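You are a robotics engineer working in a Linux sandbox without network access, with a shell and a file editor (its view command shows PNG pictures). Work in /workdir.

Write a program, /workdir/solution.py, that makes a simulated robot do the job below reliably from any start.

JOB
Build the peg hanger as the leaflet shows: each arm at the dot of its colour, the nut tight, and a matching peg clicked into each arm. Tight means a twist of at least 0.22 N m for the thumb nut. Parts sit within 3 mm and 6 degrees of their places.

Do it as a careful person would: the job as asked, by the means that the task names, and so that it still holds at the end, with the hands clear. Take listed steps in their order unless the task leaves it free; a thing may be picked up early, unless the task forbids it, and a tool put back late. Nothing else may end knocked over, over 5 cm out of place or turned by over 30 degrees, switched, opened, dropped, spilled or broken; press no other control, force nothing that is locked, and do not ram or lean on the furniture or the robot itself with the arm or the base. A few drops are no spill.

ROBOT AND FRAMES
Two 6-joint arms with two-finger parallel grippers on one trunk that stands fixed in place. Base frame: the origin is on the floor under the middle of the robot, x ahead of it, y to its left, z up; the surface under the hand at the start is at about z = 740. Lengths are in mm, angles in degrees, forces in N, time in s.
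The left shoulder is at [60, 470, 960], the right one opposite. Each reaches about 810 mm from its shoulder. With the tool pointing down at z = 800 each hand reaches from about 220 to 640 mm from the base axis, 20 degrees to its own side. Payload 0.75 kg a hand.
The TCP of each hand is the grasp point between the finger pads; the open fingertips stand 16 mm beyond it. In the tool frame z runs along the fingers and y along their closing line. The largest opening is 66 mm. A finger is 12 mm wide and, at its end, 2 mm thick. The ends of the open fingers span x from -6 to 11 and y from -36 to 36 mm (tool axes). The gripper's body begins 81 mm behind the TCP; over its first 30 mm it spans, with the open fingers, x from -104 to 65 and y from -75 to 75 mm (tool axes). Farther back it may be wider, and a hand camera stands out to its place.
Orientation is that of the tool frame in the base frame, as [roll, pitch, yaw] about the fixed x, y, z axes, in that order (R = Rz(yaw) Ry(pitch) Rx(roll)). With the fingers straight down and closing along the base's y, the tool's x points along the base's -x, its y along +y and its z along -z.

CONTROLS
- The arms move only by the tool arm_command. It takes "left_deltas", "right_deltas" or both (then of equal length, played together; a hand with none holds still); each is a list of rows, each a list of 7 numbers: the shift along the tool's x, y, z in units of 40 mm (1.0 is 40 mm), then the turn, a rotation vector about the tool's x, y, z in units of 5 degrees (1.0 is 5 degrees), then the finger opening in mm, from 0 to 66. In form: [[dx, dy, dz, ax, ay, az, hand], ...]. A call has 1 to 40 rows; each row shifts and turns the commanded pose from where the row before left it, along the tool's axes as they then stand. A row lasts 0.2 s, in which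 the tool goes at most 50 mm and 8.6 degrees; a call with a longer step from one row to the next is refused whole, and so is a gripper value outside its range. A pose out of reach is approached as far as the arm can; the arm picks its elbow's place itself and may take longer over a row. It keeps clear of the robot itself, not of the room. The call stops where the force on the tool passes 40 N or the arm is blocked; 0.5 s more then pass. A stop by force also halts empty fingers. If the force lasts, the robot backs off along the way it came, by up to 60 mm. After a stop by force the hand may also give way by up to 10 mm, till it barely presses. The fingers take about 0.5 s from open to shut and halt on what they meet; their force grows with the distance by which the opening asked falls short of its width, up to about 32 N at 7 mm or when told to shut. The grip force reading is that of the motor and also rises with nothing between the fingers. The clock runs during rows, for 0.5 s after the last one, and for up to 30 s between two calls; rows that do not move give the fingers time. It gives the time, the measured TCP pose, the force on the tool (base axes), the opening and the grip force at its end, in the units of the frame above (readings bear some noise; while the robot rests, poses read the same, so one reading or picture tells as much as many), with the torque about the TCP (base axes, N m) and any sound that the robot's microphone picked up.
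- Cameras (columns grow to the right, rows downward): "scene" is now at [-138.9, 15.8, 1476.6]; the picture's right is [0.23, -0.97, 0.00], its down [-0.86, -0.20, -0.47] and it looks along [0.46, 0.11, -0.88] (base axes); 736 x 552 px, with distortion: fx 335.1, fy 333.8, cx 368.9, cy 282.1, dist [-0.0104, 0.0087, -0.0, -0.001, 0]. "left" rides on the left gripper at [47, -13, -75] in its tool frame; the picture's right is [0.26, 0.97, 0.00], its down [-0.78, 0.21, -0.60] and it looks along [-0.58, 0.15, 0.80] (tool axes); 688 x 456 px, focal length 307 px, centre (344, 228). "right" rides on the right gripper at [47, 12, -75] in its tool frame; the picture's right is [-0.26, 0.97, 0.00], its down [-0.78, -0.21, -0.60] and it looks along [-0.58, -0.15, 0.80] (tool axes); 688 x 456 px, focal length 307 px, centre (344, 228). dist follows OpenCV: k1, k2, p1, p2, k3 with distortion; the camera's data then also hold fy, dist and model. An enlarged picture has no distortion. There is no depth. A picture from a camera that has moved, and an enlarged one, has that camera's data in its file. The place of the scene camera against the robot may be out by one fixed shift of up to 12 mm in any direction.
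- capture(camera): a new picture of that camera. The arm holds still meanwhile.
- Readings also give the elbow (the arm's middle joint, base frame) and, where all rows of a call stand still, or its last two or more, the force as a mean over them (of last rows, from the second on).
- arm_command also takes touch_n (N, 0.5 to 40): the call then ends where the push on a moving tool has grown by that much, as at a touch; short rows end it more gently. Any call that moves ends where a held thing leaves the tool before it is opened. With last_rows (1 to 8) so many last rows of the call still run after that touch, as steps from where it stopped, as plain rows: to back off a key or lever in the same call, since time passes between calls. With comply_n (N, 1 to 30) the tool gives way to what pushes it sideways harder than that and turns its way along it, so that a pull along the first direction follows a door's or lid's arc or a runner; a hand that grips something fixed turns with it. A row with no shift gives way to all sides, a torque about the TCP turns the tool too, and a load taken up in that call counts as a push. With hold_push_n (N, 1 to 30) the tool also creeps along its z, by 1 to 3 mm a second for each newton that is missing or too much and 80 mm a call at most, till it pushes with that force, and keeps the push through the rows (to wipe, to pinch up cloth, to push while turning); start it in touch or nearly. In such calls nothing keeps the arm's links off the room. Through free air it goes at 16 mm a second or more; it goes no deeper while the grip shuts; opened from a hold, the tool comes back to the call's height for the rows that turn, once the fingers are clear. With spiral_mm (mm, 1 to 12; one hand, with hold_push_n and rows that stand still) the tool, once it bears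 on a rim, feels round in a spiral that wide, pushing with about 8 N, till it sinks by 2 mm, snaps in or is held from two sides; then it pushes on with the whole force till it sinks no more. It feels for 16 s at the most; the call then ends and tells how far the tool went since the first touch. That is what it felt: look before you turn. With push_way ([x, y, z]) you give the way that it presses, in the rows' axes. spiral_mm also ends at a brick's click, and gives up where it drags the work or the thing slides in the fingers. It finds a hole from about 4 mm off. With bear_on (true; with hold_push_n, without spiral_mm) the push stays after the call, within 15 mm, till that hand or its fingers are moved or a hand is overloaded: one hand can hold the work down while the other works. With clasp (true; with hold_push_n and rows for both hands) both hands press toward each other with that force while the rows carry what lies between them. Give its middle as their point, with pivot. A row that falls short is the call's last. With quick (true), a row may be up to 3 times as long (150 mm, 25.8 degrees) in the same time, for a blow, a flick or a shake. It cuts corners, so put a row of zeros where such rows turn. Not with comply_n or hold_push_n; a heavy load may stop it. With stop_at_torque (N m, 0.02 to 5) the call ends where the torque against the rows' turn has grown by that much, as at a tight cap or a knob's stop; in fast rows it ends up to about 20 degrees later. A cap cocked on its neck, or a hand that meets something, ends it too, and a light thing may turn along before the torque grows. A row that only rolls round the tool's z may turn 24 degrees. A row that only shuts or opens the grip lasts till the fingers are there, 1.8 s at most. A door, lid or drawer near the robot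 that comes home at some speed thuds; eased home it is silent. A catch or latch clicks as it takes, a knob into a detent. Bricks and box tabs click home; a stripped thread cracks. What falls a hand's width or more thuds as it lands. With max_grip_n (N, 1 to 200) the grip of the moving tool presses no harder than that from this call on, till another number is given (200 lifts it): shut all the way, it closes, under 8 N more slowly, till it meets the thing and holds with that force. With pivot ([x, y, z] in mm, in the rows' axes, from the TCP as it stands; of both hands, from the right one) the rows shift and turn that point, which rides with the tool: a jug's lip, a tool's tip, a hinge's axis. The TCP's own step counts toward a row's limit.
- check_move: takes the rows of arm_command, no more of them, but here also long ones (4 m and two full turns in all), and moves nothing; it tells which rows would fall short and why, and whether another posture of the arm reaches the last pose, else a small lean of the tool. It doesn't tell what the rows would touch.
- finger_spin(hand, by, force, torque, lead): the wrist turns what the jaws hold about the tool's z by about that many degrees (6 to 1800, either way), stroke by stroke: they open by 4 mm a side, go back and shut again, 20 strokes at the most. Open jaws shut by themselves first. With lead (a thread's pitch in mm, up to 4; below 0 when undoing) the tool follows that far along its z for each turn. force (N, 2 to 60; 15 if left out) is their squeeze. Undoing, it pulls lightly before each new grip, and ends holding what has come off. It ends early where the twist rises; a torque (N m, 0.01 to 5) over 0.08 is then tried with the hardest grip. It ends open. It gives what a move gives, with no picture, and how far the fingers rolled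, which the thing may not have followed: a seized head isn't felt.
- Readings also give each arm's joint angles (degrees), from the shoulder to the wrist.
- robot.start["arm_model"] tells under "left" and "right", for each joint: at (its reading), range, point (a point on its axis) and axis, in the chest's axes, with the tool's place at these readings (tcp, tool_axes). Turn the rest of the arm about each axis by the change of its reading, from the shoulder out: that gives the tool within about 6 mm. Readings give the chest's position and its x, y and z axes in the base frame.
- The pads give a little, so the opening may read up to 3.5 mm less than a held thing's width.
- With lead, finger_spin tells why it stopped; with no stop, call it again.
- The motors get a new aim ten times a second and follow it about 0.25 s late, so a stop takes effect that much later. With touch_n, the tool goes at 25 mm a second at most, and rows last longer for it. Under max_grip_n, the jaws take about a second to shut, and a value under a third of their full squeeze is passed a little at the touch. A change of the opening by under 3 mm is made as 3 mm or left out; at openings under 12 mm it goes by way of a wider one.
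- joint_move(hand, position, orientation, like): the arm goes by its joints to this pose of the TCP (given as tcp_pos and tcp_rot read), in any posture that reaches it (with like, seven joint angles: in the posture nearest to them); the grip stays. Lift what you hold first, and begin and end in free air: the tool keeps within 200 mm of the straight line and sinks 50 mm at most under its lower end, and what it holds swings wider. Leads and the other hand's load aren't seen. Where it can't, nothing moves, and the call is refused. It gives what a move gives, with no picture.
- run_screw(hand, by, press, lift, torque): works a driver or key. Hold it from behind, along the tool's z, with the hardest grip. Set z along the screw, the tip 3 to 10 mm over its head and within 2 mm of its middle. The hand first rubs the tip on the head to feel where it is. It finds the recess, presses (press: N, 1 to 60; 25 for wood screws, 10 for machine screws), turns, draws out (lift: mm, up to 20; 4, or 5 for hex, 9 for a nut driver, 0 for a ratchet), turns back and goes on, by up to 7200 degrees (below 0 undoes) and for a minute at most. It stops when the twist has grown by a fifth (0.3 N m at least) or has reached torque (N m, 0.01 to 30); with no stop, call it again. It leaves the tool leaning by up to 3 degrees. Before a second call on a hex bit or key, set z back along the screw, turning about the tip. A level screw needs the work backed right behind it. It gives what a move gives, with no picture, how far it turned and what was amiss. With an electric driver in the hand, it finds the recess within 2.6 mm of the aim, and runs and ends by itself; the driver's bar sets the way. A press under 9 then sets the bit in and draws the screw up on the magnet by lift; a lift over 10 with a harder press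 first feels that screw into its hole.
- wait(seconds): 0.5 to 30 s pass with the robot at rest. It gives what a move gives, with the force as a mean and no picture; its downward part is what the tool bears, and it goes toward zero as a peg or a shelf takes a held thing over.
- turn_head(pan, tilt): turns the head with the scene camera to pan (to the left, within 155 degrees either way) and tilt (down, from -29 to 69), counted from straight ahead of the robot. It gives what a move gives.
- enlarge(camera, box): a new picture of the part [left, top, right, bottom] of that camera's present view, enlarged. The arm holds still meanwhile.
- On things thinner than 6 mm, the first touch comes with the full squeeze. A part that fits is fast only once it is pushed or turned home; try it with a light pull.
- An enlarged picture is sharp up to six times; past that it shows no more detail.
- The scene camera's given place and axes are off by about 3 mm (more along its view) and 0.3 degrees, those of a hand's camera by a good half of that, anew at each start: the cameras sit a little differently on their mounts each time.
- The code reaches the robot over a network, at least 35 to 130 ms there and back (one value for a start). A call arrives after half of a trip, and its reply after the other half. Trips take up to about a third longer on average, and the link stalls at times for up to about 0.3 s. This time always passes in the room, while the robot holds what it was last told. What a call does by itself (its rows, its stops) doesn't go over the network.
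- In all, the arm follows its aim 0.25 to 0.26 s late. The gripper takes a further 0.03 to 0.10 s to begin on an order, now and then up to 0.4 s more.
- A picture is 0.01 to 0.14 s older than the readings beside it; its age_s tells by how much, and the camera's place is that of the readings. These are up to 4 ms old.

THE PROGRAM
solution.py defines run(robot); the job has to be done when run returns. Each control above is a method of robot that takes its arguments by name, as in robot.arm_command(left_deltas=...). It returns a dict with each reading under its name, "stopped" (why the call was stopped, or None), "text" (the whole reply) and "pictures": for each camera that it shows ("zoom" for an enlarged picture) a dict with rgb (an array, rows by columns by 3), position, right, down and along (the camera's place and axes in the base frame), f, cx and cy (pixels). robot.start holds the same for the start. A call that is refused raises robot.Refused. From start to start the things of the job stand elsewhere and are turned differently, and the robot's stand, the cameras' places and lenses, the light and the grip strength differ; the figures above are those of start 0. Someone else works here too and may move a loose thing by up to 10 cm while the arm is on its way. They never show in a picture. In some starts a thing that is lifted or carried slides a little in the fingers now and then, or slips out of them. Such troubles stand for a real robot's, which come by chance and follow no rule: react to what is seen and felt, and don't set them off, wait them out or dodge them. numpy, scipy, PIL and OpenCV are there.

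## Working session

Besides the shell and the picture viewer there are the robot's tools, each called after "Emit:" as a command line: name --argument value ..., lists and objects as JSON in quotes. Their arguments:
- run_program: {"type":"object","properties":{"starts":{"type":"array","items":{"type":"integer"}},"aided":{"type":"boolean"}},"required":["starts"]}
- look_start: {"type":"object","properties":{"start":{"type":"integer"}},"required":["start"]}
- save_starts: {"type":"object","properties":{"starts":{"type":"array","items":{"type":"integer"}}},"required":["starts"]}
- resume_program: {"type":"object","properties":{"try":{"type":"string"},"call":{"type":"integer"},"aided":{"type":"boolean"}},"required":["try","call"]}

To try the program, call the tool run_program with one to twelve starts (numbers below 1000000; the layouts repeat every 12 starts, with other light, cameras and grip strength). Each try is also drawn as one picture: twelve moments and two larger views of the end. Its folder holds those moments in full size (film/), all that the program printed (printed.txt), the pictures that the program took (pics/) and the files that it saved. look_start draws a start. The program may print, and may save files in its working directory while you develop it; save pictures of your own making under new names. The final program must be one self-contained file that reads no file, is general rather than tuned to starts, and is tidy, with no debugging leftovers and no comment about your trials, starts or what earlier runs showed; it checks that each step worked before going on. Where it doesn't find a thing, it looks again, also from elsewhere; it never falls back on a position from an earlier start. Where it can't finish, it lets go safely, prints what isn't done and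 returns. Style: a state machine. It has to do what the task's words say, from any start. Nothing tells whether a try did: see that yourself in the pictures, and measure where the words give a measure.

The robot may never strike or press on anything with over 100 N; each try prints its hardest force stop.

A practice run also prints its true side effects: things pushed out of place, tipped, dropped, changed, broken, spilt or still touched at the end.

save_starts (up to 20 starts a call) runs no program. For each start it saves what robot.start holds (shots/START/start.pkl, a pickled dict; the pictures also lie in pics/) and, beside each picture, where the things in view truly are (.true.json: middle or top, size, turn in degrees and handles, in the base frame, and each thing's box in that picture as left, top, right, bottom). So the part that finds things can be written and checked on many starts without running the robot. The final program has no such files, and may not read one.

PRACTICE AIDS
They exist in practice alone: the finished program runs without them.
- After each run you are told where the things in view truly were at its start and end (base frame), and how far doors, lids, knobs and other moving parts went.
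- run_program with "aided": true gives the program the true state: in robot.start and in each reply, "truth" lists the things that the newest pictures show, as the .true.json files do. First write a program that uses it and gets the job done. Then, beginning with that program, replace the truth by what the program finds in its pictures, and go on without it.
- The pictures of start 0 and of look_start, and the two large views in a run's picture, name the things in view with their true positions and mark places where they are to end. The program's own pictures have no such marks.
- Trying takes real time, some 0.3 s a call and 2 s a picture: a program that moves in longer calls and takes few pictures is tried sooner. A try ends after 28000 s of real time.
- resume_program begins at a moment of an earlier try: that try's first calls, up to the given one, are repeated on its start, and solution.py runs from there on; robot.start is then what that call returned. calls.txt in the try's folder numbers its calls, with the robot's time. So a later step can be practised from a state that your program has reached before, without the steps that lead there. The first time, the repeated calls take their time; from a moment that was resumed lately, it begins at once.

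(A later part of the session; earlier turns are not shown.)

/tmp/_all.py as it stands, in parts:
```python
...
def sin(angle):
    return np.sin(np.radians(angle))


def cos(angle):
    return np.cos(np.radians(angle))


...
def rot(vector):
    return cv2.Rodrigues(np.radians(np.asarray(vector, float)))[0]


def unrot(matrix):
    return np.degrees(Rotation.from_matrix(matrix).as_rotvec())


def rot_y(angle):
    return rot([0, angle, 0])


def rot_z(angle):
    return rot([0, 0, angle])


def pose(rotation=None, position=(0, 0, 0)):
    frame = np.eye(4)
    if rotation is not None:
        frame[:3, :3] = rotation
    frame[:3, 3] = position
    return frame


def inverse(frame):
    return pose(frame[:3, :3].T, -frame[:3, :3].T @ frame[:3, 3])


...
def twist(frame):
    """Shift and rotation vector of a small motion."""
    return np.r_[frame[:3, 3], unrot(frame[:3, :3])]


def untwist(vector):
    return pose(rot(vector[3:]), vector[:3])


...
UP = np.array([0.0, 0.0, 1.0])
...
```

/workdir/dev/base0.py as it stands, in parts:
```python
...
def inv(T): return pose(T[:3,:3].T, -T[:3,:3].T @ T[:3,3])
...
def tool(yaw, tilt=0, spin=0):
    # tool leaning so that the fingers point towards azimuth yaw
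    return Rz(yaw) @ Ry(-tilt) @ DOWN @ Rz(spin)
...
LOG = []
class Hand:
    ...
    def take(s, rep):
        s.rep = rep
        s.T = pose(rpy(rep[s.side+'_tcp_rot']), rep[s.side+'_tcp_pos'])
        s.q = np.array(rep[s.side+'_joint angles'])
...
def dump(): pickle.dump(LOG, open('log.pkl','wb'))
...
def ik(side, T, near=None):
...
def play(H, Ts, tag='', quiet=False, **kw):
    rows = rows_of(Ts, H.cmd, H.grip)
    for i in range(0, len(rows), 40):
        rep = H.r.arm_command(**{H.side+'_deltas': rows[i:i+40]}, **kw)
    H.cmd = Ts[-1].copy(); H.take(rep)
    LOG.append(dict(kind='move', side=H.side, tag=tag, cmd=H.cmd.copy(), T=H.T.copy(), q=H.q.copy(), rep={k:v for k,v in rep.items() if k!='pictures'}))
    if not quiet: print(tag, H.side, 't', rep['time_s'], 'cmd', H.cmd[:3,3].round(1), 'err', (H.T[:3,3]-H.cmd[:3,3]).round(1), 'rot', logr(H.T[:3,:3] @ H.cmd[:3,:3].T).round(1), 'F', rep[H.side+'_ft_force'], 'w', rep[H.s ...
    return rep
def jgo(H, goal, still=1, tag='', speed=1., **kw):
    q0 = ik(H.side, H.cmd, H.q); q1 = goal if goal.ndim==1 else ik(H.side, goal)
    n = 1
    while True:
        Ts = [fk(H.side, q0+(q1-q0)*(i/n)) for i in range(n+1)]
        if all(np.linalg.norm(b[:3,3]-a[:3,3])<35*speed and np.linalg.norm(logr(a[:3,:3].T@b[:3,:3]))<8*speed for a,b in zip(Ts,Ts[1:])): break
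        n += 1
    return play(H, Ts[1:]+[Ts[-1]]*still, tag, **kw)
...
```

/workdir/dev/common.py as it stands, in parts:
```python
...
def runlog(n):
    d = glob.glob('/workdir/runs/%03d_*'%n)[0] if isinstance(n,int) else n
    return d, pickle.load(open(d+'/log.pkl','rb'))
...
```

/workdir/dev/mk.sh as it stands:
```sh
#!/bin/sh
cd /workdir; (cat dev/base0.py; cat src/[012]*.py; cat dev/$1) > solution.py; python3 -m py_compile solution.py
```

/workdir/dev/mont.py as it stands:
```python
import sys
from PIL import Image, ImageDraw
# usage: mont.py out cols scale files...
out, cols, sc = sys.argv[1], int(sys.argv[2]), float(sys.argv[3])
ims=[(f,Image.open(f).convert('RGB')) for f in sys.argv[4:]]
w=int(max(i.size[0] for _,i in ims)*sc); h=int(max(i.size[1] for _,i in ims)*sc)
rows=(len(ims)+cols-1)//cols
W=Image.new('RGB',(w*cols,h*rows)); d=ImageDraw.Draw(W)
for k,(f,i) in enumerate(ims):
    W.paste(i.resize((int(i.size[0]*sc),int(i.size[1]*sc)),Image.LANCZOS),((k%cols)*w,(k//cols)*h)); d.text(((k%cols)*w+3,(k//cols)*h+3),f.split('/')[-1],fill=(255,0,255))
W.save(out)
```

```bash
cd /workdir; python3 dev/mont.py m1.png 2 1 runs/002_start0/z_leafa.png runs/002_start0/z_leafb.png runs/002_start0/z_leafc.png runs/002_start0/z_leafd.png; python3 dev/mont.py m2.png 2 1 runs/004_start0/hub2_z.png runs/004_start0/hub5_z.png runs/004_start0/hub6_z.png runs/004_start0/s_stand.png
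```

```text
(no output)
```

View /workdir/m1.png

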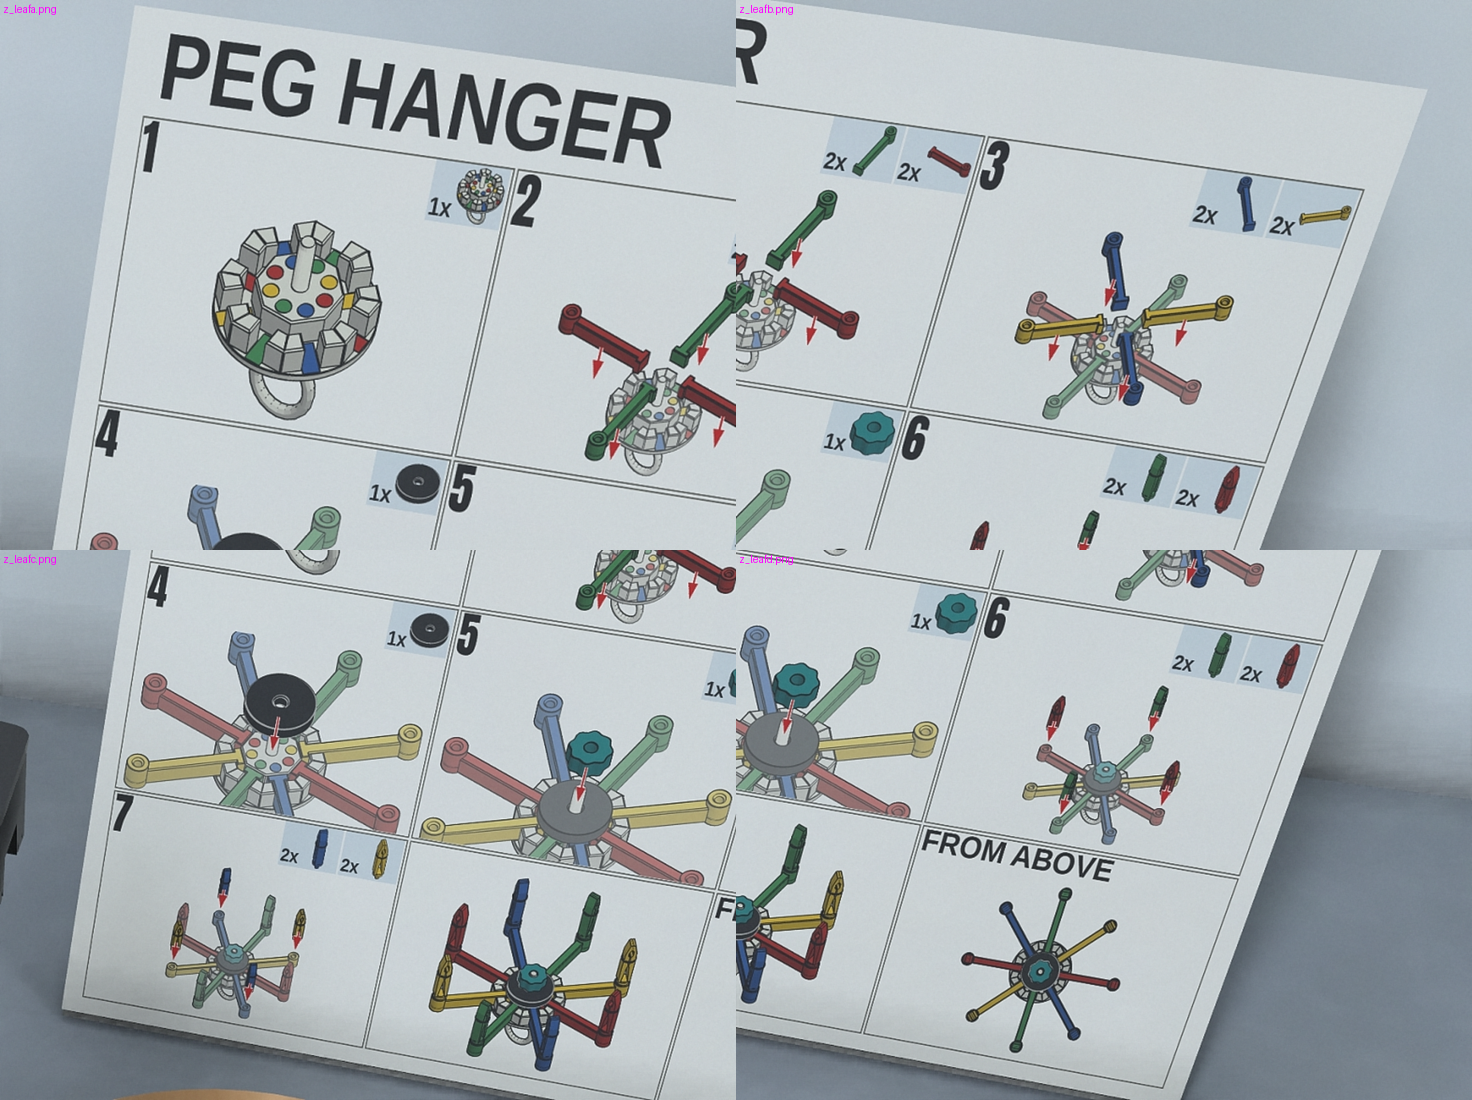

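View /workdir/m2.png

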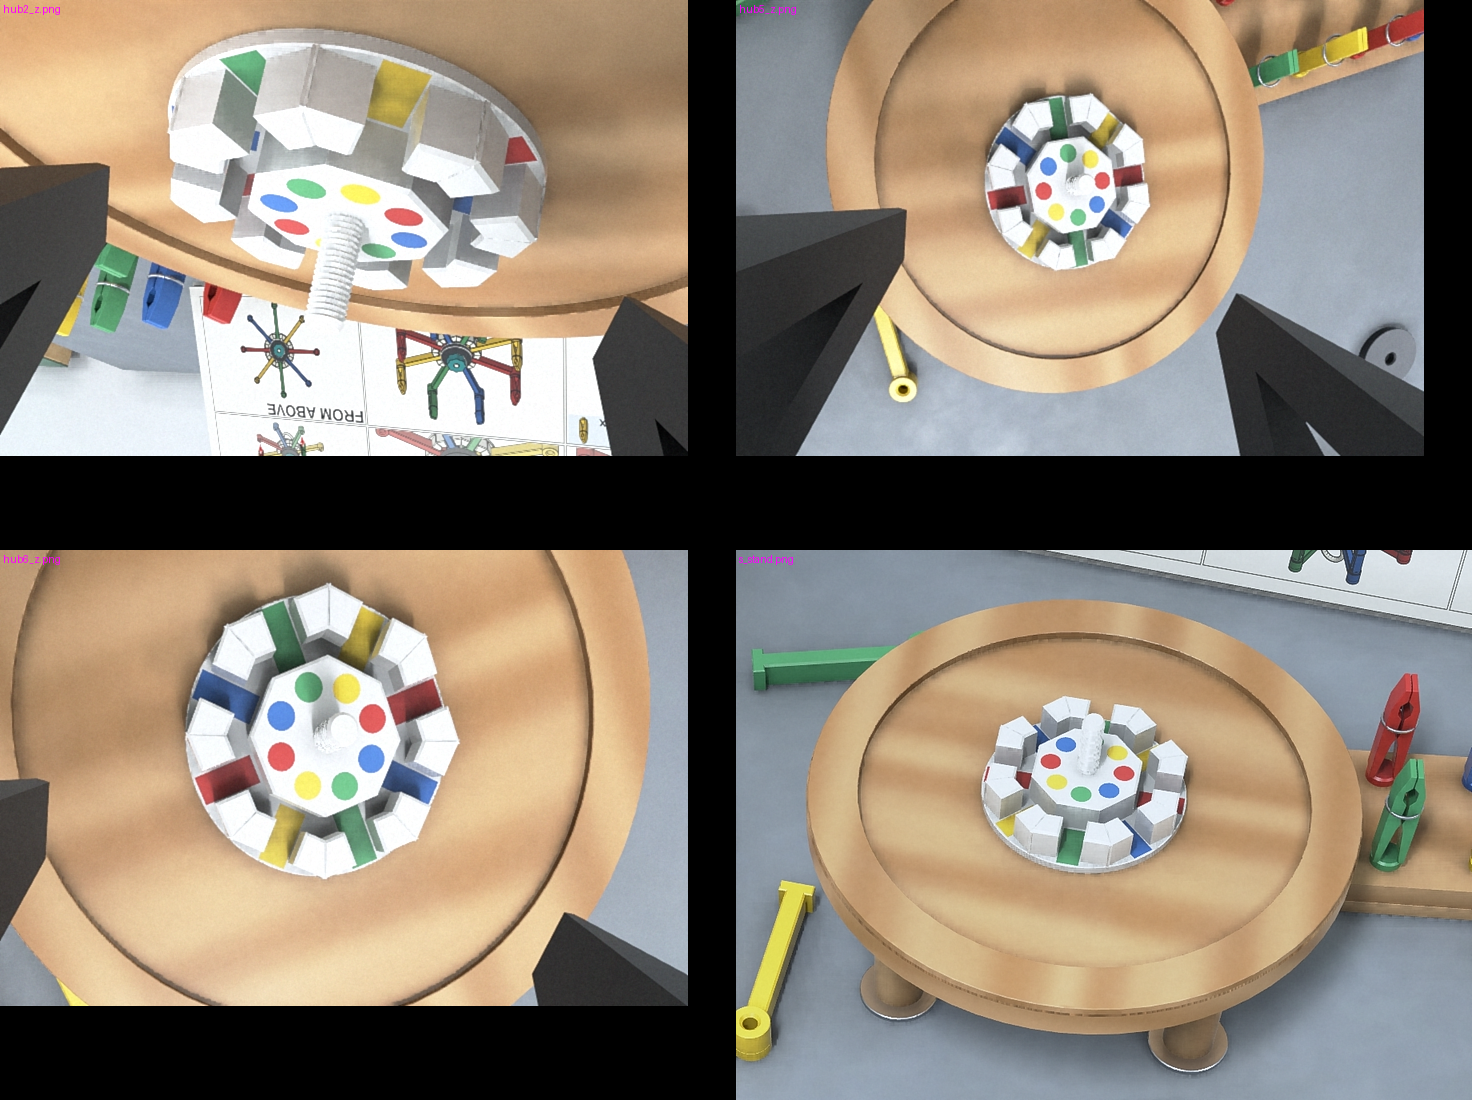

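```bash
cd /workdir/dev; cat > kin1.py <<'EOF'
from common import *
SH = {'left': np.array([60,470,960.]), 'right': np.array([60,-470,960.])}
def chain(side,q):
    s=-1 if side=='left' else 1
    R0=rot_z(s*q[0]); R1=R0@rot_y(q[1]); e=SH[side]+R1@[60,0,300.]; R2=R1@rot_y(q[2]); w=e+R2@[0,0,300.]
    R3=R2@rot_z(s*q[3]); R4=R3@rot_y(q[4]); R5=R4@rot_z(s*q[5])
    pts=[SH[side],SH[side],e,w,w,w]; ax=[s*UP,R0[:,1],R0[:,1],s*R2[:,2],R3[:,1],s*R4[:,2]]
    return pose(R5,w+R5@[0,0,199.7]),pts,ax
def grav(side,q):
    T,p,a=chain(side,q); ms=[(0.8,(p[1]+p[2])/2+0,1),(0.75,(p[2]+p[3])/2,2),(0.9,p[3]+T[:3,2]*90,5)]
    return np.array([sum(m*9.81e-3*np.cross(c-p[j],-UP)@a[j] for m,c,k in ms if k>=j) for j in range(6)])
for run in ['006_start0','006_start9','006_start3']:
  try: d,L=runlog('/workdir/runs/'+run)
  except Exception as e: print(e); continue
  hub=[l for l in L if l['kind']=='hub']
  if not hub: continue
  HUB=hub[0]['F']
  for side in ['left','right']:
    S=[l for l in L if l['kind']=='see' and l['side']==side and l['share']>.7]
    if len(S)<8: continue
    Q=[np.delete(l['q'],2) for l in S]; G=[grav(side,q) for q in Q]
    def res(x,raw=False):
        out=[]
        for l,q,g in zip(S,Q,G):
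            Tn=chain(side,q)[0]; Tt=chain(side,q+x[:6]+g*x[6:12])[0]@inverse(Tn)@l['T']
            cam=Tt@inverse(l['T'])@l['cam']@untwist(x[12:18]); F=cam@inverse(l['cam'])@l['F']
            e=twist(inverse(F)@(pose(None,HUB[:3,3]+x[18:21])@pose(rot(x[21:24])@HUB[:3,:3])))
            out.append(e if raw else np.linalg.cholesky(np.linalg.inv(l['cov']+np.diag([.3,.3,.3,.05,.05,.05])**2)).T@e)
        if raw: return np.array(out)
        return np.r_[np.concatenate(out),x/sig]
    for name,sg in [('offsets',1e-4),('sag',.5)]:
        sig=np.r_[[2.]*6,[sg]*6,2,2,3,.2,.2,.2,8,8,8,.4,.4,.4]
        r=least_squares(res,np.zeros(24),loss='soft_l1'); e=res(r.x,True)
        print(run,side,name,len(S),'rms',np.sqrt((e**2).mean(0)),'max',np.abs(e).max(0))
        print('    off',r.x[:6],'sag',r.x[6:12],'cam',r.x[12:18],'hub',r.x[18:])
    if side=='left' and run=='006_start0': print(np.array(G)[:12], e[:14])
EOF
python3 kin1.py
```

```text
006_start0 left offsets 24 rms [0.12 0.1  0.12 0.02 0.02 0.02] max [0.28 0.3  0.28 0.09 0.06 0.07]
    off [-0.52  0.02  0.11  0.98  0.12 -0.18] sag [ 0.  0.  0. -0.  0.  0.] cam [ 0.87 -0.64  2.55 -0.1   0.04  0.02] hub [-3.13 -1.65  1.24  0.19 -0.03  0.07]
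006_start0 left sag 24 rms [0.12 0.1  0.12 0.02 0.02 0.02] max [0.28 0.3  0.26 0.08 0.05 0.05]
    off [-0.51 -0.31  0.17  0.98  0.12 -0.17] sag [ 0.    0.02  0.03 -0.09 -0.    0.  ] cam [ 0.89 -0.36  2.16 -0.09  0.04  0.02] hub [-3.84 -1.1   2.62  0.16 -0.06  0.07]
[[ 0.    7.31  3.7   0.    0.51  0.  ]
 [ 0.    7.49  3.56  0.28  0.08  0.  ]
 [ 0.    7.49  3.56 -0.27  0.09 -0.  ]
 [ 0.    6.9   3.89  0.01  0.31 -0.  ]
 [ 0.    6.45  3.26  0.    0.65 -0.  ]
 [ 0.    7.3   3.68 -0.01  0.51 -0.  ]
 [ 0.    7.24  3.7  -0.01  0.49  0.  ]
 [ 0.    6.98  3.87 -0.02  0.49  0.  ]
 [ 0.    7.35  3.71  0.01  0.51  0.  ]
 [ 0.    7.29  3.72  0.02  0.49 -0.  ]
 [ 0.    6.85  3.89  0.28  0.25 -0.  ]
 [ 0.    7.6   3.71  0.    0.51 -0.  ]] [[ 0.26  0.1   0.07 -0.01  0.    0.01]
 [ 0.04  0.03  0.08 -0.02 -0.   -0.02]
 [ 0.01  0.05  0.02  0.03 -0.01  0.02]
 [-0.01  0.05  0.11  0.03 -0.    0.02]
 [-0.07  0.05 -0.    0.03  0.    0.05]
 [ 0.28 -0.08  0.13 -0.01 -0.01  0.  ]
 [ 0.05  0.01 -0.12 -0.02 -0.03  0.01]
 [ 0.01 -0.1  -0.14  0.01 -0.01  0.  ]
 [ 0.16  0.07  0.1  -0.03 -0.03 -0.02]
 [-0.12 -0.1  -0.01 -0.01 -0.05 -0.  ]
 [ 0.1   0.06 -0.26 -0.08  0.01 -0.05]
 [-0.16 -0.08  0.18  0.02 -0.    0.01]
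 [-0.11 -0.04 -0.04  0.01 -0.02  0.01]
 [-0.05  0.12  0.22  0.   -0.   -0.02]]
006_start0 right offsets 16 rms [1.39 1.28 1.   0.11 0.09 0.12] max [4.87 3.17 2.65 0.28 0.2  0.3 ]
    off [-0.62  0.52 -0.54  2.25 -3.09 -1.06] sag [0. 0. 0. 0. 0. 0.] cam [-0.51  0.44  4.25  0.03  0.18  0.14] hub [5.06 1.25 0.12 0.2  0.13 0.1 ]
006_start0 right sag 16 rms [1.53 1.11 0.7  0.13 0.08 0.12] max [5.41 2.63 1.58 0.32 0.17 0.21]
    off [-0.67 -0.72 -0.84  2.31 -3.11 -1.22] sag [ 0.    0.13  0.13  0.16  0.43 -0.  ] cam [-0.97  1.17  3.17 -0.03  0.14  0.12] hub [ 4.25 -0.91  0.22  0.07  0.16  0.14]
006_start9 left offsets 24 rms [0.12 0.09 0.12 0.02 0.03 0.02] max [0.26 0.23 0.22 0.04 0.07 0.03]
    off [-0.07 -0.63  0.18  0.15 -1.19  2.45] sag [-0.  0.  0.  0. -0. -0.] cam [ 0.92 -0.13 -0.92 -0.14 -0.   -0.03] hub [-0.93  0.67 -2.59 -0.07 -0.31  0.  ]
006_start9 left sag 24 rms [0.12 0.09 0.12 0.02 0.03 0.01] max [0.26 0.24 0.23 0.04 0.07 0.02]
    off [-0.07 -0.52  0.05  0.14 -1.17  2.44] sag [-0.   -0.    0.04  0.12 -0.02  0.  ] cam [ 0.93 -0.03 -1.13 -0.14 -0.   -0.03] hub [-1.34  1.13 -3.75  0.02 -0.23 -0.  ]
006_start9 right offsets 24 rms [0.18 0.16 0.15 0.04 0.04 0.05] max [0.67 0.4  0.34 0.16 0.13 0.21]
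    off [ 0.37 -0.46 -0.38 -1.    1.89  1.26] sag [-0. -0. -0.  0. -0.  0.] cam [ 0.78  0.78 -2.06  0.05  0.03  0.02] hub [-7.11  0.19  0.73  0.08 -0.33 -0.13]
006_start9 right sag 24 rms [0.17 0.15 0.15 0.05 0.04 0.05] max [0.64 0.38 0.36 0.14 0.15 0.2 ]
    off [ 0.38 -0.19 -0.32 -0.99  1.87  1.27] sag [-0.   -0.   -0.02  0.27  0.04  0.  ] cam [ 0.77  0.41 -1.65  0.03  0.03  0.03] hub [-7.13  0.3  -2.25 -0.03 -0.19 -0.14]
```

```bash
cd /workdir/dev; cat > fr1.py <<'EOF'
from common import *
import matplotlib; matplotlib.use('Agg')
import matplotlib.pyplot as plt
ns={}; exec(open('base0.py').read(),ns); ik=ns['ik']
fig,ax=plt.subplots(3,6,figsize=(18,9))
for r,(run,side) in enumerate([('006_start0','left'),('006_start9','left'),('006_start9','right')]):
    d,L=runlog('/workdir/runs/'+run)
    for c,j in enumerate([0,1,3,4,5,6]):
        M=[l for l in L if l['kind']=='move' and l['side']==side and l['tag']=='j%d'%j]
        qc=np.array([ik(side,l['cmd'],l['q']) for l in M]); qm=np.array([ik(side,l['T'],l['q']) for l in M]); qr=np.array([l['q'] for l in M])
        ax[r,c].plot(qc[:,j],qr[:,j],'o-'); ax[r,c].plot(qc[:,j],qc[:,j],'k:'); ax[r,c].set_title('%s %s j%d'%(run,side,j))
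        for k in range(len(M)): ax[r,c].annotate(str(k),(qc[k,j],qr[k,j]))
    print(np.abs(qm-qr).max(0), qr[0])
plt.tight_layout(); plt.savefig('/workdir/m1.png',dpi=80)
EOF
python3 fr1.py || python3 -c "import matplotlib"
```

```text
Traceback (most recent call last):
  File "/workdir/dev/fr1.py", line 2, in <module>
    import matplotlib; matplotlib.use('Agg')
    ^^^^^^^^^^^^^^^^^
ModuleNotFoundError: No module named 'matplotlib'
Traceback (most recent call last):
  File "<string>", line 1, in <module>
    import matplotlib
ModuleNotFoundError: No module named 'matplotlib'
```

```bash
cd /workdir/dev; cat > fr1.py <<'EOF'
from common import *
np.set_printoptions(precision=2, suppress=True, linewidth=200, formatter={'float':lambda x:'%5.2f'%x})
ns={}; exec(open('base0.py').read(),ns); ik=ns['ik']
for r,(run,side) in enumerate([('006_start0','left'),('006_start9','left'),('006_start9','right')]):
    d,L=runlog('/workdir/runs/'+run); print(run,side)
    for c,j in enumerate([0,1,3,4,5,6]):
        M=[l for l in L if l['kind']=='move' and l['side']==side and l['tag']=='j%d'%j]
        qc=np.array([ik(side,l['cmd'],l['q']) for l in M]); qm=np.array([ik(side,l['T'],l['q']) for l in M]); qr=np.array([l['q'] for l in M])
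        if r==0: print(' cmd',j,qc[:,j]-qc[2,j])
        print(' pos',j,qm[:,j]-qc[2,j])
    print(np.abs(qm-qr).max(0), qr[0])
print({k:v for k,v in M[3]['rep'].items() if 'left' not in k and k!='text'}); print(M[3]['rep']['text'])
EOF
python3 fr1.py
```

```text
006_start0 left
 cmd 0 [-1.00 -0.50  0.00  0.25  0.50  0.75  1.00  0.75  0.50  0.25  0.00 -0.25 -0.50  0.00]
 pos 0 [-0.88 -0.46 -0.22  0.20  0.36  0.60  0.87  0.91  0.81  0.45 -0.03  0.01 -0.30  0.11]
 cmd 1 [-1.20 -0.60  0.00  0.30  0.60  0.90  1.20  0.90  0.60  0.30  0.00 -0.30 -0.60  0.00]
 pos 1 [-0.43 -0.43 -0.37 -0.25  0.07  0.34  0.70  0.70  0.69  0.70  0.70  0.65  0.63  0.62]
 cmd 3 [-1.20 -0.60  0.00  0.30  0.60  0.90  1.20  0.90  0.60  0.30  0.00 -0.30 -0.60  0.00]
 pos 3 [-0.73 -0.83 -0.44 -0.11  0.39  0.47  0.97  0.98  0.95  0.84  0.71  0.18  0.03  0.07]
 cmd 4 [-3.00 -1.50  0.00  0.75  1.50  2.25  3.00  2.25  1.50  0.75  0.00 -0.75 -1.50  0.00]
 pos 4 [-3.60 -3.00 -0.48 -0.18  0.81  1.70  2.63  2.31  1.77  0.18 -0.83 -2.37 -1.88 -0.27]
 cmd 5 [-2.00 -1.00  0.00  0.50  1.00  1.50  2.00  1.50  1.00  0.50  0.00 -0.50 -1.00  0.00]
 pos 5 [-1.47 -1.68  0.23  0.22  1.21  1.21  2.28  1.38  1.27  0.89  0.01  0.07 -0.57 -0.17]
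 cmd 6 [-3.00 -1.50  0.00  0.75  1.50  2.25  3.00  2.25  1.50  0.75  0.00 -0.75 -1.50  0.00]
 pos 6 [-2.76 -0.93 -0.60  1.27  2.27  2.66  3.46  2.77  1.87  0.94  0.85  0.06 -0.62  0.52]
[ 0.07  0.13  0.00  0.21  0.17  0.21  0.28] [41.90 28.90  0.00 93.20  0.10 18.50 -3.10]
006_start9 left
 pos 0 [-0.86 -0.58 -0.14  0.03  0.28  0.49  0.76  0.80  0.53  0.29  0.04 -0.24 -0.48 -0.19]
 pos 1 [-0.15 -0.16 -0.20 -0.16  0.14  0.34  0.96  0.97  0.98  0.96  0.94  0.92  0.94  0.91]
 pos 3 [-0.72 -0.77 -0.48 -0.13  0.15  0.67  0.93  0.93  0.49  0.47  0.06 -0.12 -0.41 -0.44]
 pos 4 [-2.67 -1.01  0.37  0.97  1.22  2.42  3.68  3.00  2.03  2.06  0.49 -0.34 -0.44  0.17]
 pos 5 [-1.14 -0.80  0.48  0.52  0.76  1.48  2.10  2.14  1.44  0.63  0.68 -0.20 -0.26 -0.24]
 pos 6 [-2.98 -1.71 -0.27  0.15  1.20  1.83  2.66  2.07  1.18  0.59 -0.70 -0.91 -1.64 -0.17]
[ 0.06  0.11  0.00  0.18  0.14  0.16  0.23] [42.30 42.00  0.00 68.70  0.60 30.50 -3.20]
006_start9 right
 pos 0 [-0.92 -0.75 -0.23 -0.12  0.18  0.44  0.81  0.79  0.54  0.24 -0.06 -0.12 -0.47 -0.26]
 pos 1 [ 0.00 -0.05 -0.05 -0.01  0.04  0.43  0.86  0.86  0.84  0.81  0.79  0.82  0.81  0.81]
 pos 3 [-1.09 -1.15 -0.75 -0.49 -0.05  0.57  0.75  0.72  0.45  0.41  0.19 -0.32 -0.48 -0.34]
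 pos 4 [-2.67 -1.39  0.11  0.53  1.11  2.07  2.45  2.77  2.06  0.38  0.13 -0.49 -0.78 -0.14]
 pos 5 [-0.74 -0.60  0.11  0.96  0.88  1.23  2.41  2.46  1.64  1.26  0.28  0.44 -0.76  0.21]
 pos 6 [-3.10 -2.03 -0.12  0.08  1.14  1.78  2.16  2.53  1.70  0.87  0.04 -0.77 -1.64 -0.57]
[ 0.05  0.15  0.00  0.24  0.18  0.23  0.19] [42.20 41.90  0.00 68.70  0.10 29.90 -3.20]
{'stopped': None, 'time_s': 273.8, 'right_tcp_pos': [542.4, -31.9, 883.5], 'right_tcp_rot': [179.8, 39.3, -138.0], 'right_ft_force': [-0.1, -0.4, -0.7], 'right_moment': [0.11, -0.13, 0.06], 'right_grip_width': 65.9, 'right_finger_force': 0.0, 'right_joint angles': [42.2, 41.8, 0.0, 68.7, 0.0, 30.2, 0.1], 'right_elbow': [241.0, -306.0, 1144.0], "right joints allow a turn about the tool's z of": [170.0, -170.0], 'chest position': [0.0, -0.1, 960.0], 'chest axes': [[1.0, 0.0, 0.0], [0.0, 1.0, 0.0], [0.0, 0.0, 1.0]], 'head pan, tilt': [0.0, 48.1]}
time_s: 273.8
left_tcp_pos: [320.0, 730.4, 1039.9]
left_tcp_rot: [-179.0, -1.7, -134.8]
left_ft_force: [0.8, -0.2, 0.6]
left_moment: [-0.01, 0.03, 0.0]
left_grip_width: 65.9
left_finger_force: 0.0
left_joint angles: [-45.6, 2.8, 0.0, 90.4, 1.0, 88.5, -0.5]
left_elbow: [112.0, 523.0, 1257.1]
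right_tcp_pos: [542.4, -31.9, 883.5]
right_tcp_rot: [179.8, 39.3, -138.0]
right_ft_force: [-0.1, -0.4, -0.7]
right_moment: [0.11, -0.13, 0.06]
right_grip_width: 65.9
right_finger_force: 0.0
right_joint angles: [42.2, 41.8, 0.0, 68.7, 0.0, 30.2, 0.1]
right_elbow: [241.0, -306.0, 1144.0]
right joints allow a turn about the tool's z of: [170.0, -170.0]
chest position: [0.0, -0.1, 960.0]
chest axes: [[1.0, 0.0, 0.0], [0.0, 1.0, 0.0], [0.0, 0.0, 1.0]]
head pan, tilt: [0.0, 48.1]
```

```bash
cd /workdir/dev; cat > fr2.py <<'EOF'
from common import *
np.set_printoptions(precision=2, suppress=True, linewidth=200, formatter={'float':lambda x:'%6.2f'%x})
ns={}; exec(open('base0.py').read(),ns); ik=ns['ik']
for r,(run,side) in enumerate([('006_start0','left'),('006_start9','right')]):
    d,L=runlog('/workdir/runs/'+run); print(run,side)
    M=[l for l in L if l['kind']=='move' and l['side']==side and l['tag'] in('j6',)]
    for l in M:
        qc=ik(side,l['cmd'],l['q']); qm=ik(side,l['T'],l['q'])
        print(l['rep']['time_s'], np.delete(qm-qc,2), np.delete(l['q']-qm,2), l['T'][:3,3]-l['cmd'][:3,3], unrot(l['T'][:3,:3]@l['cmd'][:3,:3].T))
    o='left' if side=='right' else 'right'
    print('idle hand'); 
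    for l in M[:6]: print(l['rep'][o+'_tcp_pos'],l['rep'][o+'_tcp_rot'],l['rep'][o+'_joint angles'])
EOF
python3 fr2.py
```

```text
006_start0 left
134.2 [  0.10   0.33   0.22  -0.12  -0.01   0.24] [ -0.06   0.12  -0.17  -0.03   0.12  -0.00] [ -1.76   0.46  -4.80] [  0.32   0.44   0.03]
135.3 [  0.11   0.34   0.18  -0.49   0.06   0.57] [ -0.07   0.10  -0.13   0.13   0.04  -0.13] [ -1.56   0.66  -4.80] [  0.43   0.40   0.07]
136.4 [  0.08   0.32   0.23   0.36  -0.06  -0.60] [ -0.04   0.12  -0.18  -0.01   0.16  -0.06] [ -1.96   0.16  -4.70] [  0.39   0.32  -0.35]
137.6 [  0.05   0.32   0.26  -0.50  -0.09   0.52] [ -0.01   0.13  -0.21  -0.16   0.19   0.17] [ -1.16   1.16  -4.80] [  0.40   0.31   0.09]
138.6 [  0.08   0.33   0.22  -0.80  -0.07   0.77] [ -0.04   0.12  -0.17   0.04   0.17  -0.03] [ -1.06   1.06  -4.70] [  0.46   0.24   0.09]
139.6 [  0.07   0.33   0.23  -0.72  -0.08   0.41] [ -0.03   0.12  -0.18  -0.03   0.18   0.08] [ -1.06   1.06  -4.70] [  0.58   0.12  -0.14]
140.6 [  0.06   0.32   0.24  -0.60  -0.11   0.46] [ -0.02   0.12  -0.19  -0.16   0.21   0.18] [ -1.06   0.96  -4.60] [  0.46   0.19  -0.03]
141.8 [  0.07   0.33   0.21  -0.35  -0.08   0.52] [ -0.03   0.11  -0.16  -0.10   0.18   0.07] [ -1.26   0.66  -4.60] [  0.28   0.37   0.14]
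143.0 [  0.08   0.34   0.15  -0.13  -0.01   0.37] [ -0.04   0.11  -0.10  -0.13   0.01   0.07] [ -1.36   0.36  -4.40] [  0.23   0.44   0.14]
144.0 [  0.07   0.34   0.17   0.11  -0.01   0.19] [ -0.03   0.01  -0.02  -0.17   0.01   0.10] [ -1.56   0.26  -4.50] [  0.17   0.51   0.13]
145.0 [  0.07   0.34   0.16  -0.36   0.10   0.85] [ -0.03   0.01  -0.00  -0.09  -0.00   0.09] [ -1.36   0.86  -4.70] [  0.23   0.60   0.39]
146.2 [  0.05   0.33   0.17  -0.69   0.19   0.81] [ -0.01   0.02  -0.02  -0.17   0.01   0.18] [ -1.26   1.46  -4.90] [  0.51   0.47   0.21]
147.2 [  0.06   0.30   0.20  -0.45   0.19   0.88] [ -0.02   0.05  -0.15  -0.11   0.01   0.06] [ -1.56   1.26  -4.80] [  0.33   0.63   0.38]
148.4 [  0.09   0.31   0.24  -0.48  -0.15   0.52] [ -0.05   0.04  -0.08   0.13   0.05  -0.28] [ -1.26   0.56  -4.40] [  0.32   0.25   0.05]
idle hand
[319.7, -730.0, 1049.8] [179.9, 0.0, 135.3] [-45.1, 1.6, 0.0, 90.1, 0.1, 88.4, -0.4]
[319.7, -730.0, 1049.8] [179.9, 0.0, 135.3] [-45.1, 1.6, 0.0, 90.1, 0.1, 88.4, -0.4]
[319.7, -730.0, 1049.8] [179.9, 0.0, 135.3] [-45.1, 1.6, 0.0, 90.1, 0.1, 88.4, -0.4]
[319.7, -730.0, 1049.8] [179.9, 0.0, 135.3] [-45.1, 1.6, 0.0, 90.1, 0.1, 88.4, -0.4]
[319.7, -730.0, 1049.8] [179.9, 0.0, 135.3] [-45.1, 1.6, 0.0, 90.1, 0.1, 88.4, -0.4]
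[319.7, -730.0, 1049.8] [179.9, 0.0, 135.3] [-45.1, 1.6, 0.0, 90.1, 0.1, 88.4, -0.4]
006_start9 right
270.7 [ -0.13   0.67  -0.40   0.05   0.16  -0.10] [ -0.03   0.15  -0.21   0.05   0.12  -0.10] [  1.30  -0.68  -5.15] [ -0.31   0.31  -0.07]
271.8 [ -0.14   0.67  -0.39   0.13   0.50  -0.53] [ -0.02   0.05  -0.22  -0.13   0.19   0.03] [  0.60  -1.28  -5.95] [ -0.68   0.43   0.23]
272.8 [ -0.12   0.66  -0.37  -0.00   0.41  -0.12] [ -0.05   0.07  -0.24   0.00   0.17  -0.08] [  0.70  -1.18  -5.75] [ -0.53   0.47  -0.03]
273.8 [ -0.14   0.66  -0.37   0.11   0.41  -0.67] [ -0.03   0.07  -0.24  -0.11   0.17   0.02] [  0.70  -1.18  -5.75] [ -0.71   0.30   0.34]
274.9 [ -0.13   0.69  -0.45   0.06   0.35  -0.36] [ -0.03   0.03  -0.06  -0.05   0.04  -0.04] [  1.10  -0.88  -5.45] [ -0.53   0.31   0.13]
275.8 [ -0.11   0.68  -0.37  -0.05   0.28  -0.47] [ -0.05   0.05  -0.14   0.06   0.11  -0.19] [  1.00  -0.98  -5.65] [ -0.65   0.19   0.26]
276.8 [ -0.16   0.65  -0.32   0.18   0.23  -0.84] [ -0.01   0.07  -0.19  -0.18   0.16   0.14] [  1.00  -1.08  -5.65] [ -0.64   0.17   0.42]
277.9 [ -0.13   0.66  -0.36  -0.40   0.27   0.28] [ -0.03   0.06  -0.15  -0.00   0.11  -0.03] [  1.50  -1.58  -5.55] [ -0.53   0.29  -0.21]
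278.9 [ -0.13   0.65  -0.34  -0.25   0.28   0.20] [ -0.03   0.08  -0.16  -0.05   0.10   0.10] [  1.30  -1.48  -5.55] [ -0.47   0.37  -0.21]
279.8 [ -0.13   0.65  -0.35  -0.18   0.30   0.12] [ -0.03   0.07  -0.16  -0.12   0.08   0.02] [  1.20  -1.38  -5.55] [ -0.47   0.38  -0.17]
280.8 [ -0.13   0.66  -0.35  -0.11   0.29   0.04] [ -0.03   0.07  -0.06  -0.09   0.10   0.05] [  1.10  -1.28  -5.65] [ -0.46   0.39  -0.13]
281.9 [ -0.12   0.64  -0.27  -0.14   0.22  -0.02] [ -0.05   0.08  -0.14   0.14   0.16  -0.13] [  0.90  -1.28  -5.85] [ -0.50   0.34  -0.05]
282.9 [ -0.16   0.62  -0.20   0.21   0.16  -0.14] [ -0.01   0.10  -0.21  -0.10   0.23   0.14] [  0.70  -1.28  -6.05] [ -0.32   0.50  -0.12]
283.8 [ -0.15   0.65  -0.30   0.22   0.35  -0.57] [ -0.01   0.07  -0.11  -0.12   0.04   0.07] [  0.60  -1.28  -6.05] [ -0.59   0.41   0.21]
idle hand
[320.0, 730.4, 1039.8] [-179.0, -1.7, -134.8] [-45.6, 2.9, 0.0, 90.4, 1.0, 88.5, -0.5]
[320.0, 730.4, 1039.9] [-179.0, -1.7, -134.8] [-45.6, 2.9, 0.0, 90.4, 1.0, 88.5, -0.5]
[320.0, 730.4, 1039.9] [-179.0, -1.7, -134.8] [-45.6, 2.9, 0.0, 90.4, 1.0, 88.5, -0.5]
[320.0, 730.4, 1039.9] [-179.0, -1.7, -134.8] [-45.6, 2.8, 0.0, 90.4, 1.0, 88.5, -0.5]
[320.0, 730.4, 1039.9] [-179.0, -1.7, -134.8] [-45.6, 2.8, 0.0, 90.4, 1.0, 88.5, -0.5]
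[320.0, 730.4, 1039.9] [-179.0, -1.7, -134.8] [-45.6, 2.8, 0.0, 90.4, 1.0, 88.5, -0.5]
```

```bash
cd /workdir/dev; cat > e5.py <<'EOF'
def run(robot):
    t0=time.time()
    L, R = Hand(robot,'left'), Hand(robot,'right')
    rng=np.random.default_rng(2)
    def jm(H,T):
        q=ik(H.side,T)
        rep=robot.joint_move(hand=H.side,position=[float(x) for x in T[:3,3]],orientation=[float(x) for x in Rot.from_matrix(T[:3,:3]).as_euler('xyz',degrees=True)],like=[float(x) for x in q])
        H.cmd=T.copy(); H.take(rep); print('jm',H.side,rep['time_s'],(H.q-q).round(1),(H.T[:3,3]-T[:3,3]).round(1),rep['stopped'],rep['text'][:0])
    try:
        park={'left':pose(tool(45,0,0),[320,730,1050]),'right':pose(tool(-45,0,0),[320,-730,1050])}
        for H in (L,R): jm(H,park[H.side])
        for H in (L,R):
            az=-40 if H.side=='left' else 40; d=np.array([cos(az),sin(az),0])
            for k,(r,z,tilt,da) in enumerate([(380,900,0,0),(600,930,20,0),(700,950,45,20),(780,960,66,0)]):
                T=pose(tool(az+da,tilt,0),SH[H.side]*[1,1,0]+d*r+[0,0,z]); q0=ik(H.side,T); print(q0.round(1))
                jgo(H,T,still=2,tag='to%d'%k)
                if k==1: jm(H,T)
                q=q0.copy()
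                for i in range(26):
                    amp=np.array([1,1.3,0,1.3,3,2,3])*np.exp(rng.uniform(-2.,1.1,7))*rng.choice([-1,1],7)
                    q=q+amp-0.25*(q-q0); q=np.clip(q,q0-np.array([3,4,0,4,8,5,8]),q0+np.array([3,2,0,4,8,5,8]))
                    jgo(H,q,still=1 if i%2 else 3,tag='r%d'%k,quiet=True)
                    if i%6==5: play(H,[H.cmd],'s%d'%k,quiet=True)
                    if i%13==12:
                        rep=robot.wait(seconds=5); H.take(rep); LOG.append(dict(kind='move',side=H.side,tag='w%d'%k,cmd=H.cmd.copy(),T=H.T.copy(),q=H.q.copy(),rep={k:v for k,v in rep.items() if k!='pictures'}))
            jgo(H,park[H.side],tag='park')
        print('real',time.time()-t0)
    finally:
        dump()
EOF
./mk.sh e5.py
```

```text
(no output)
```

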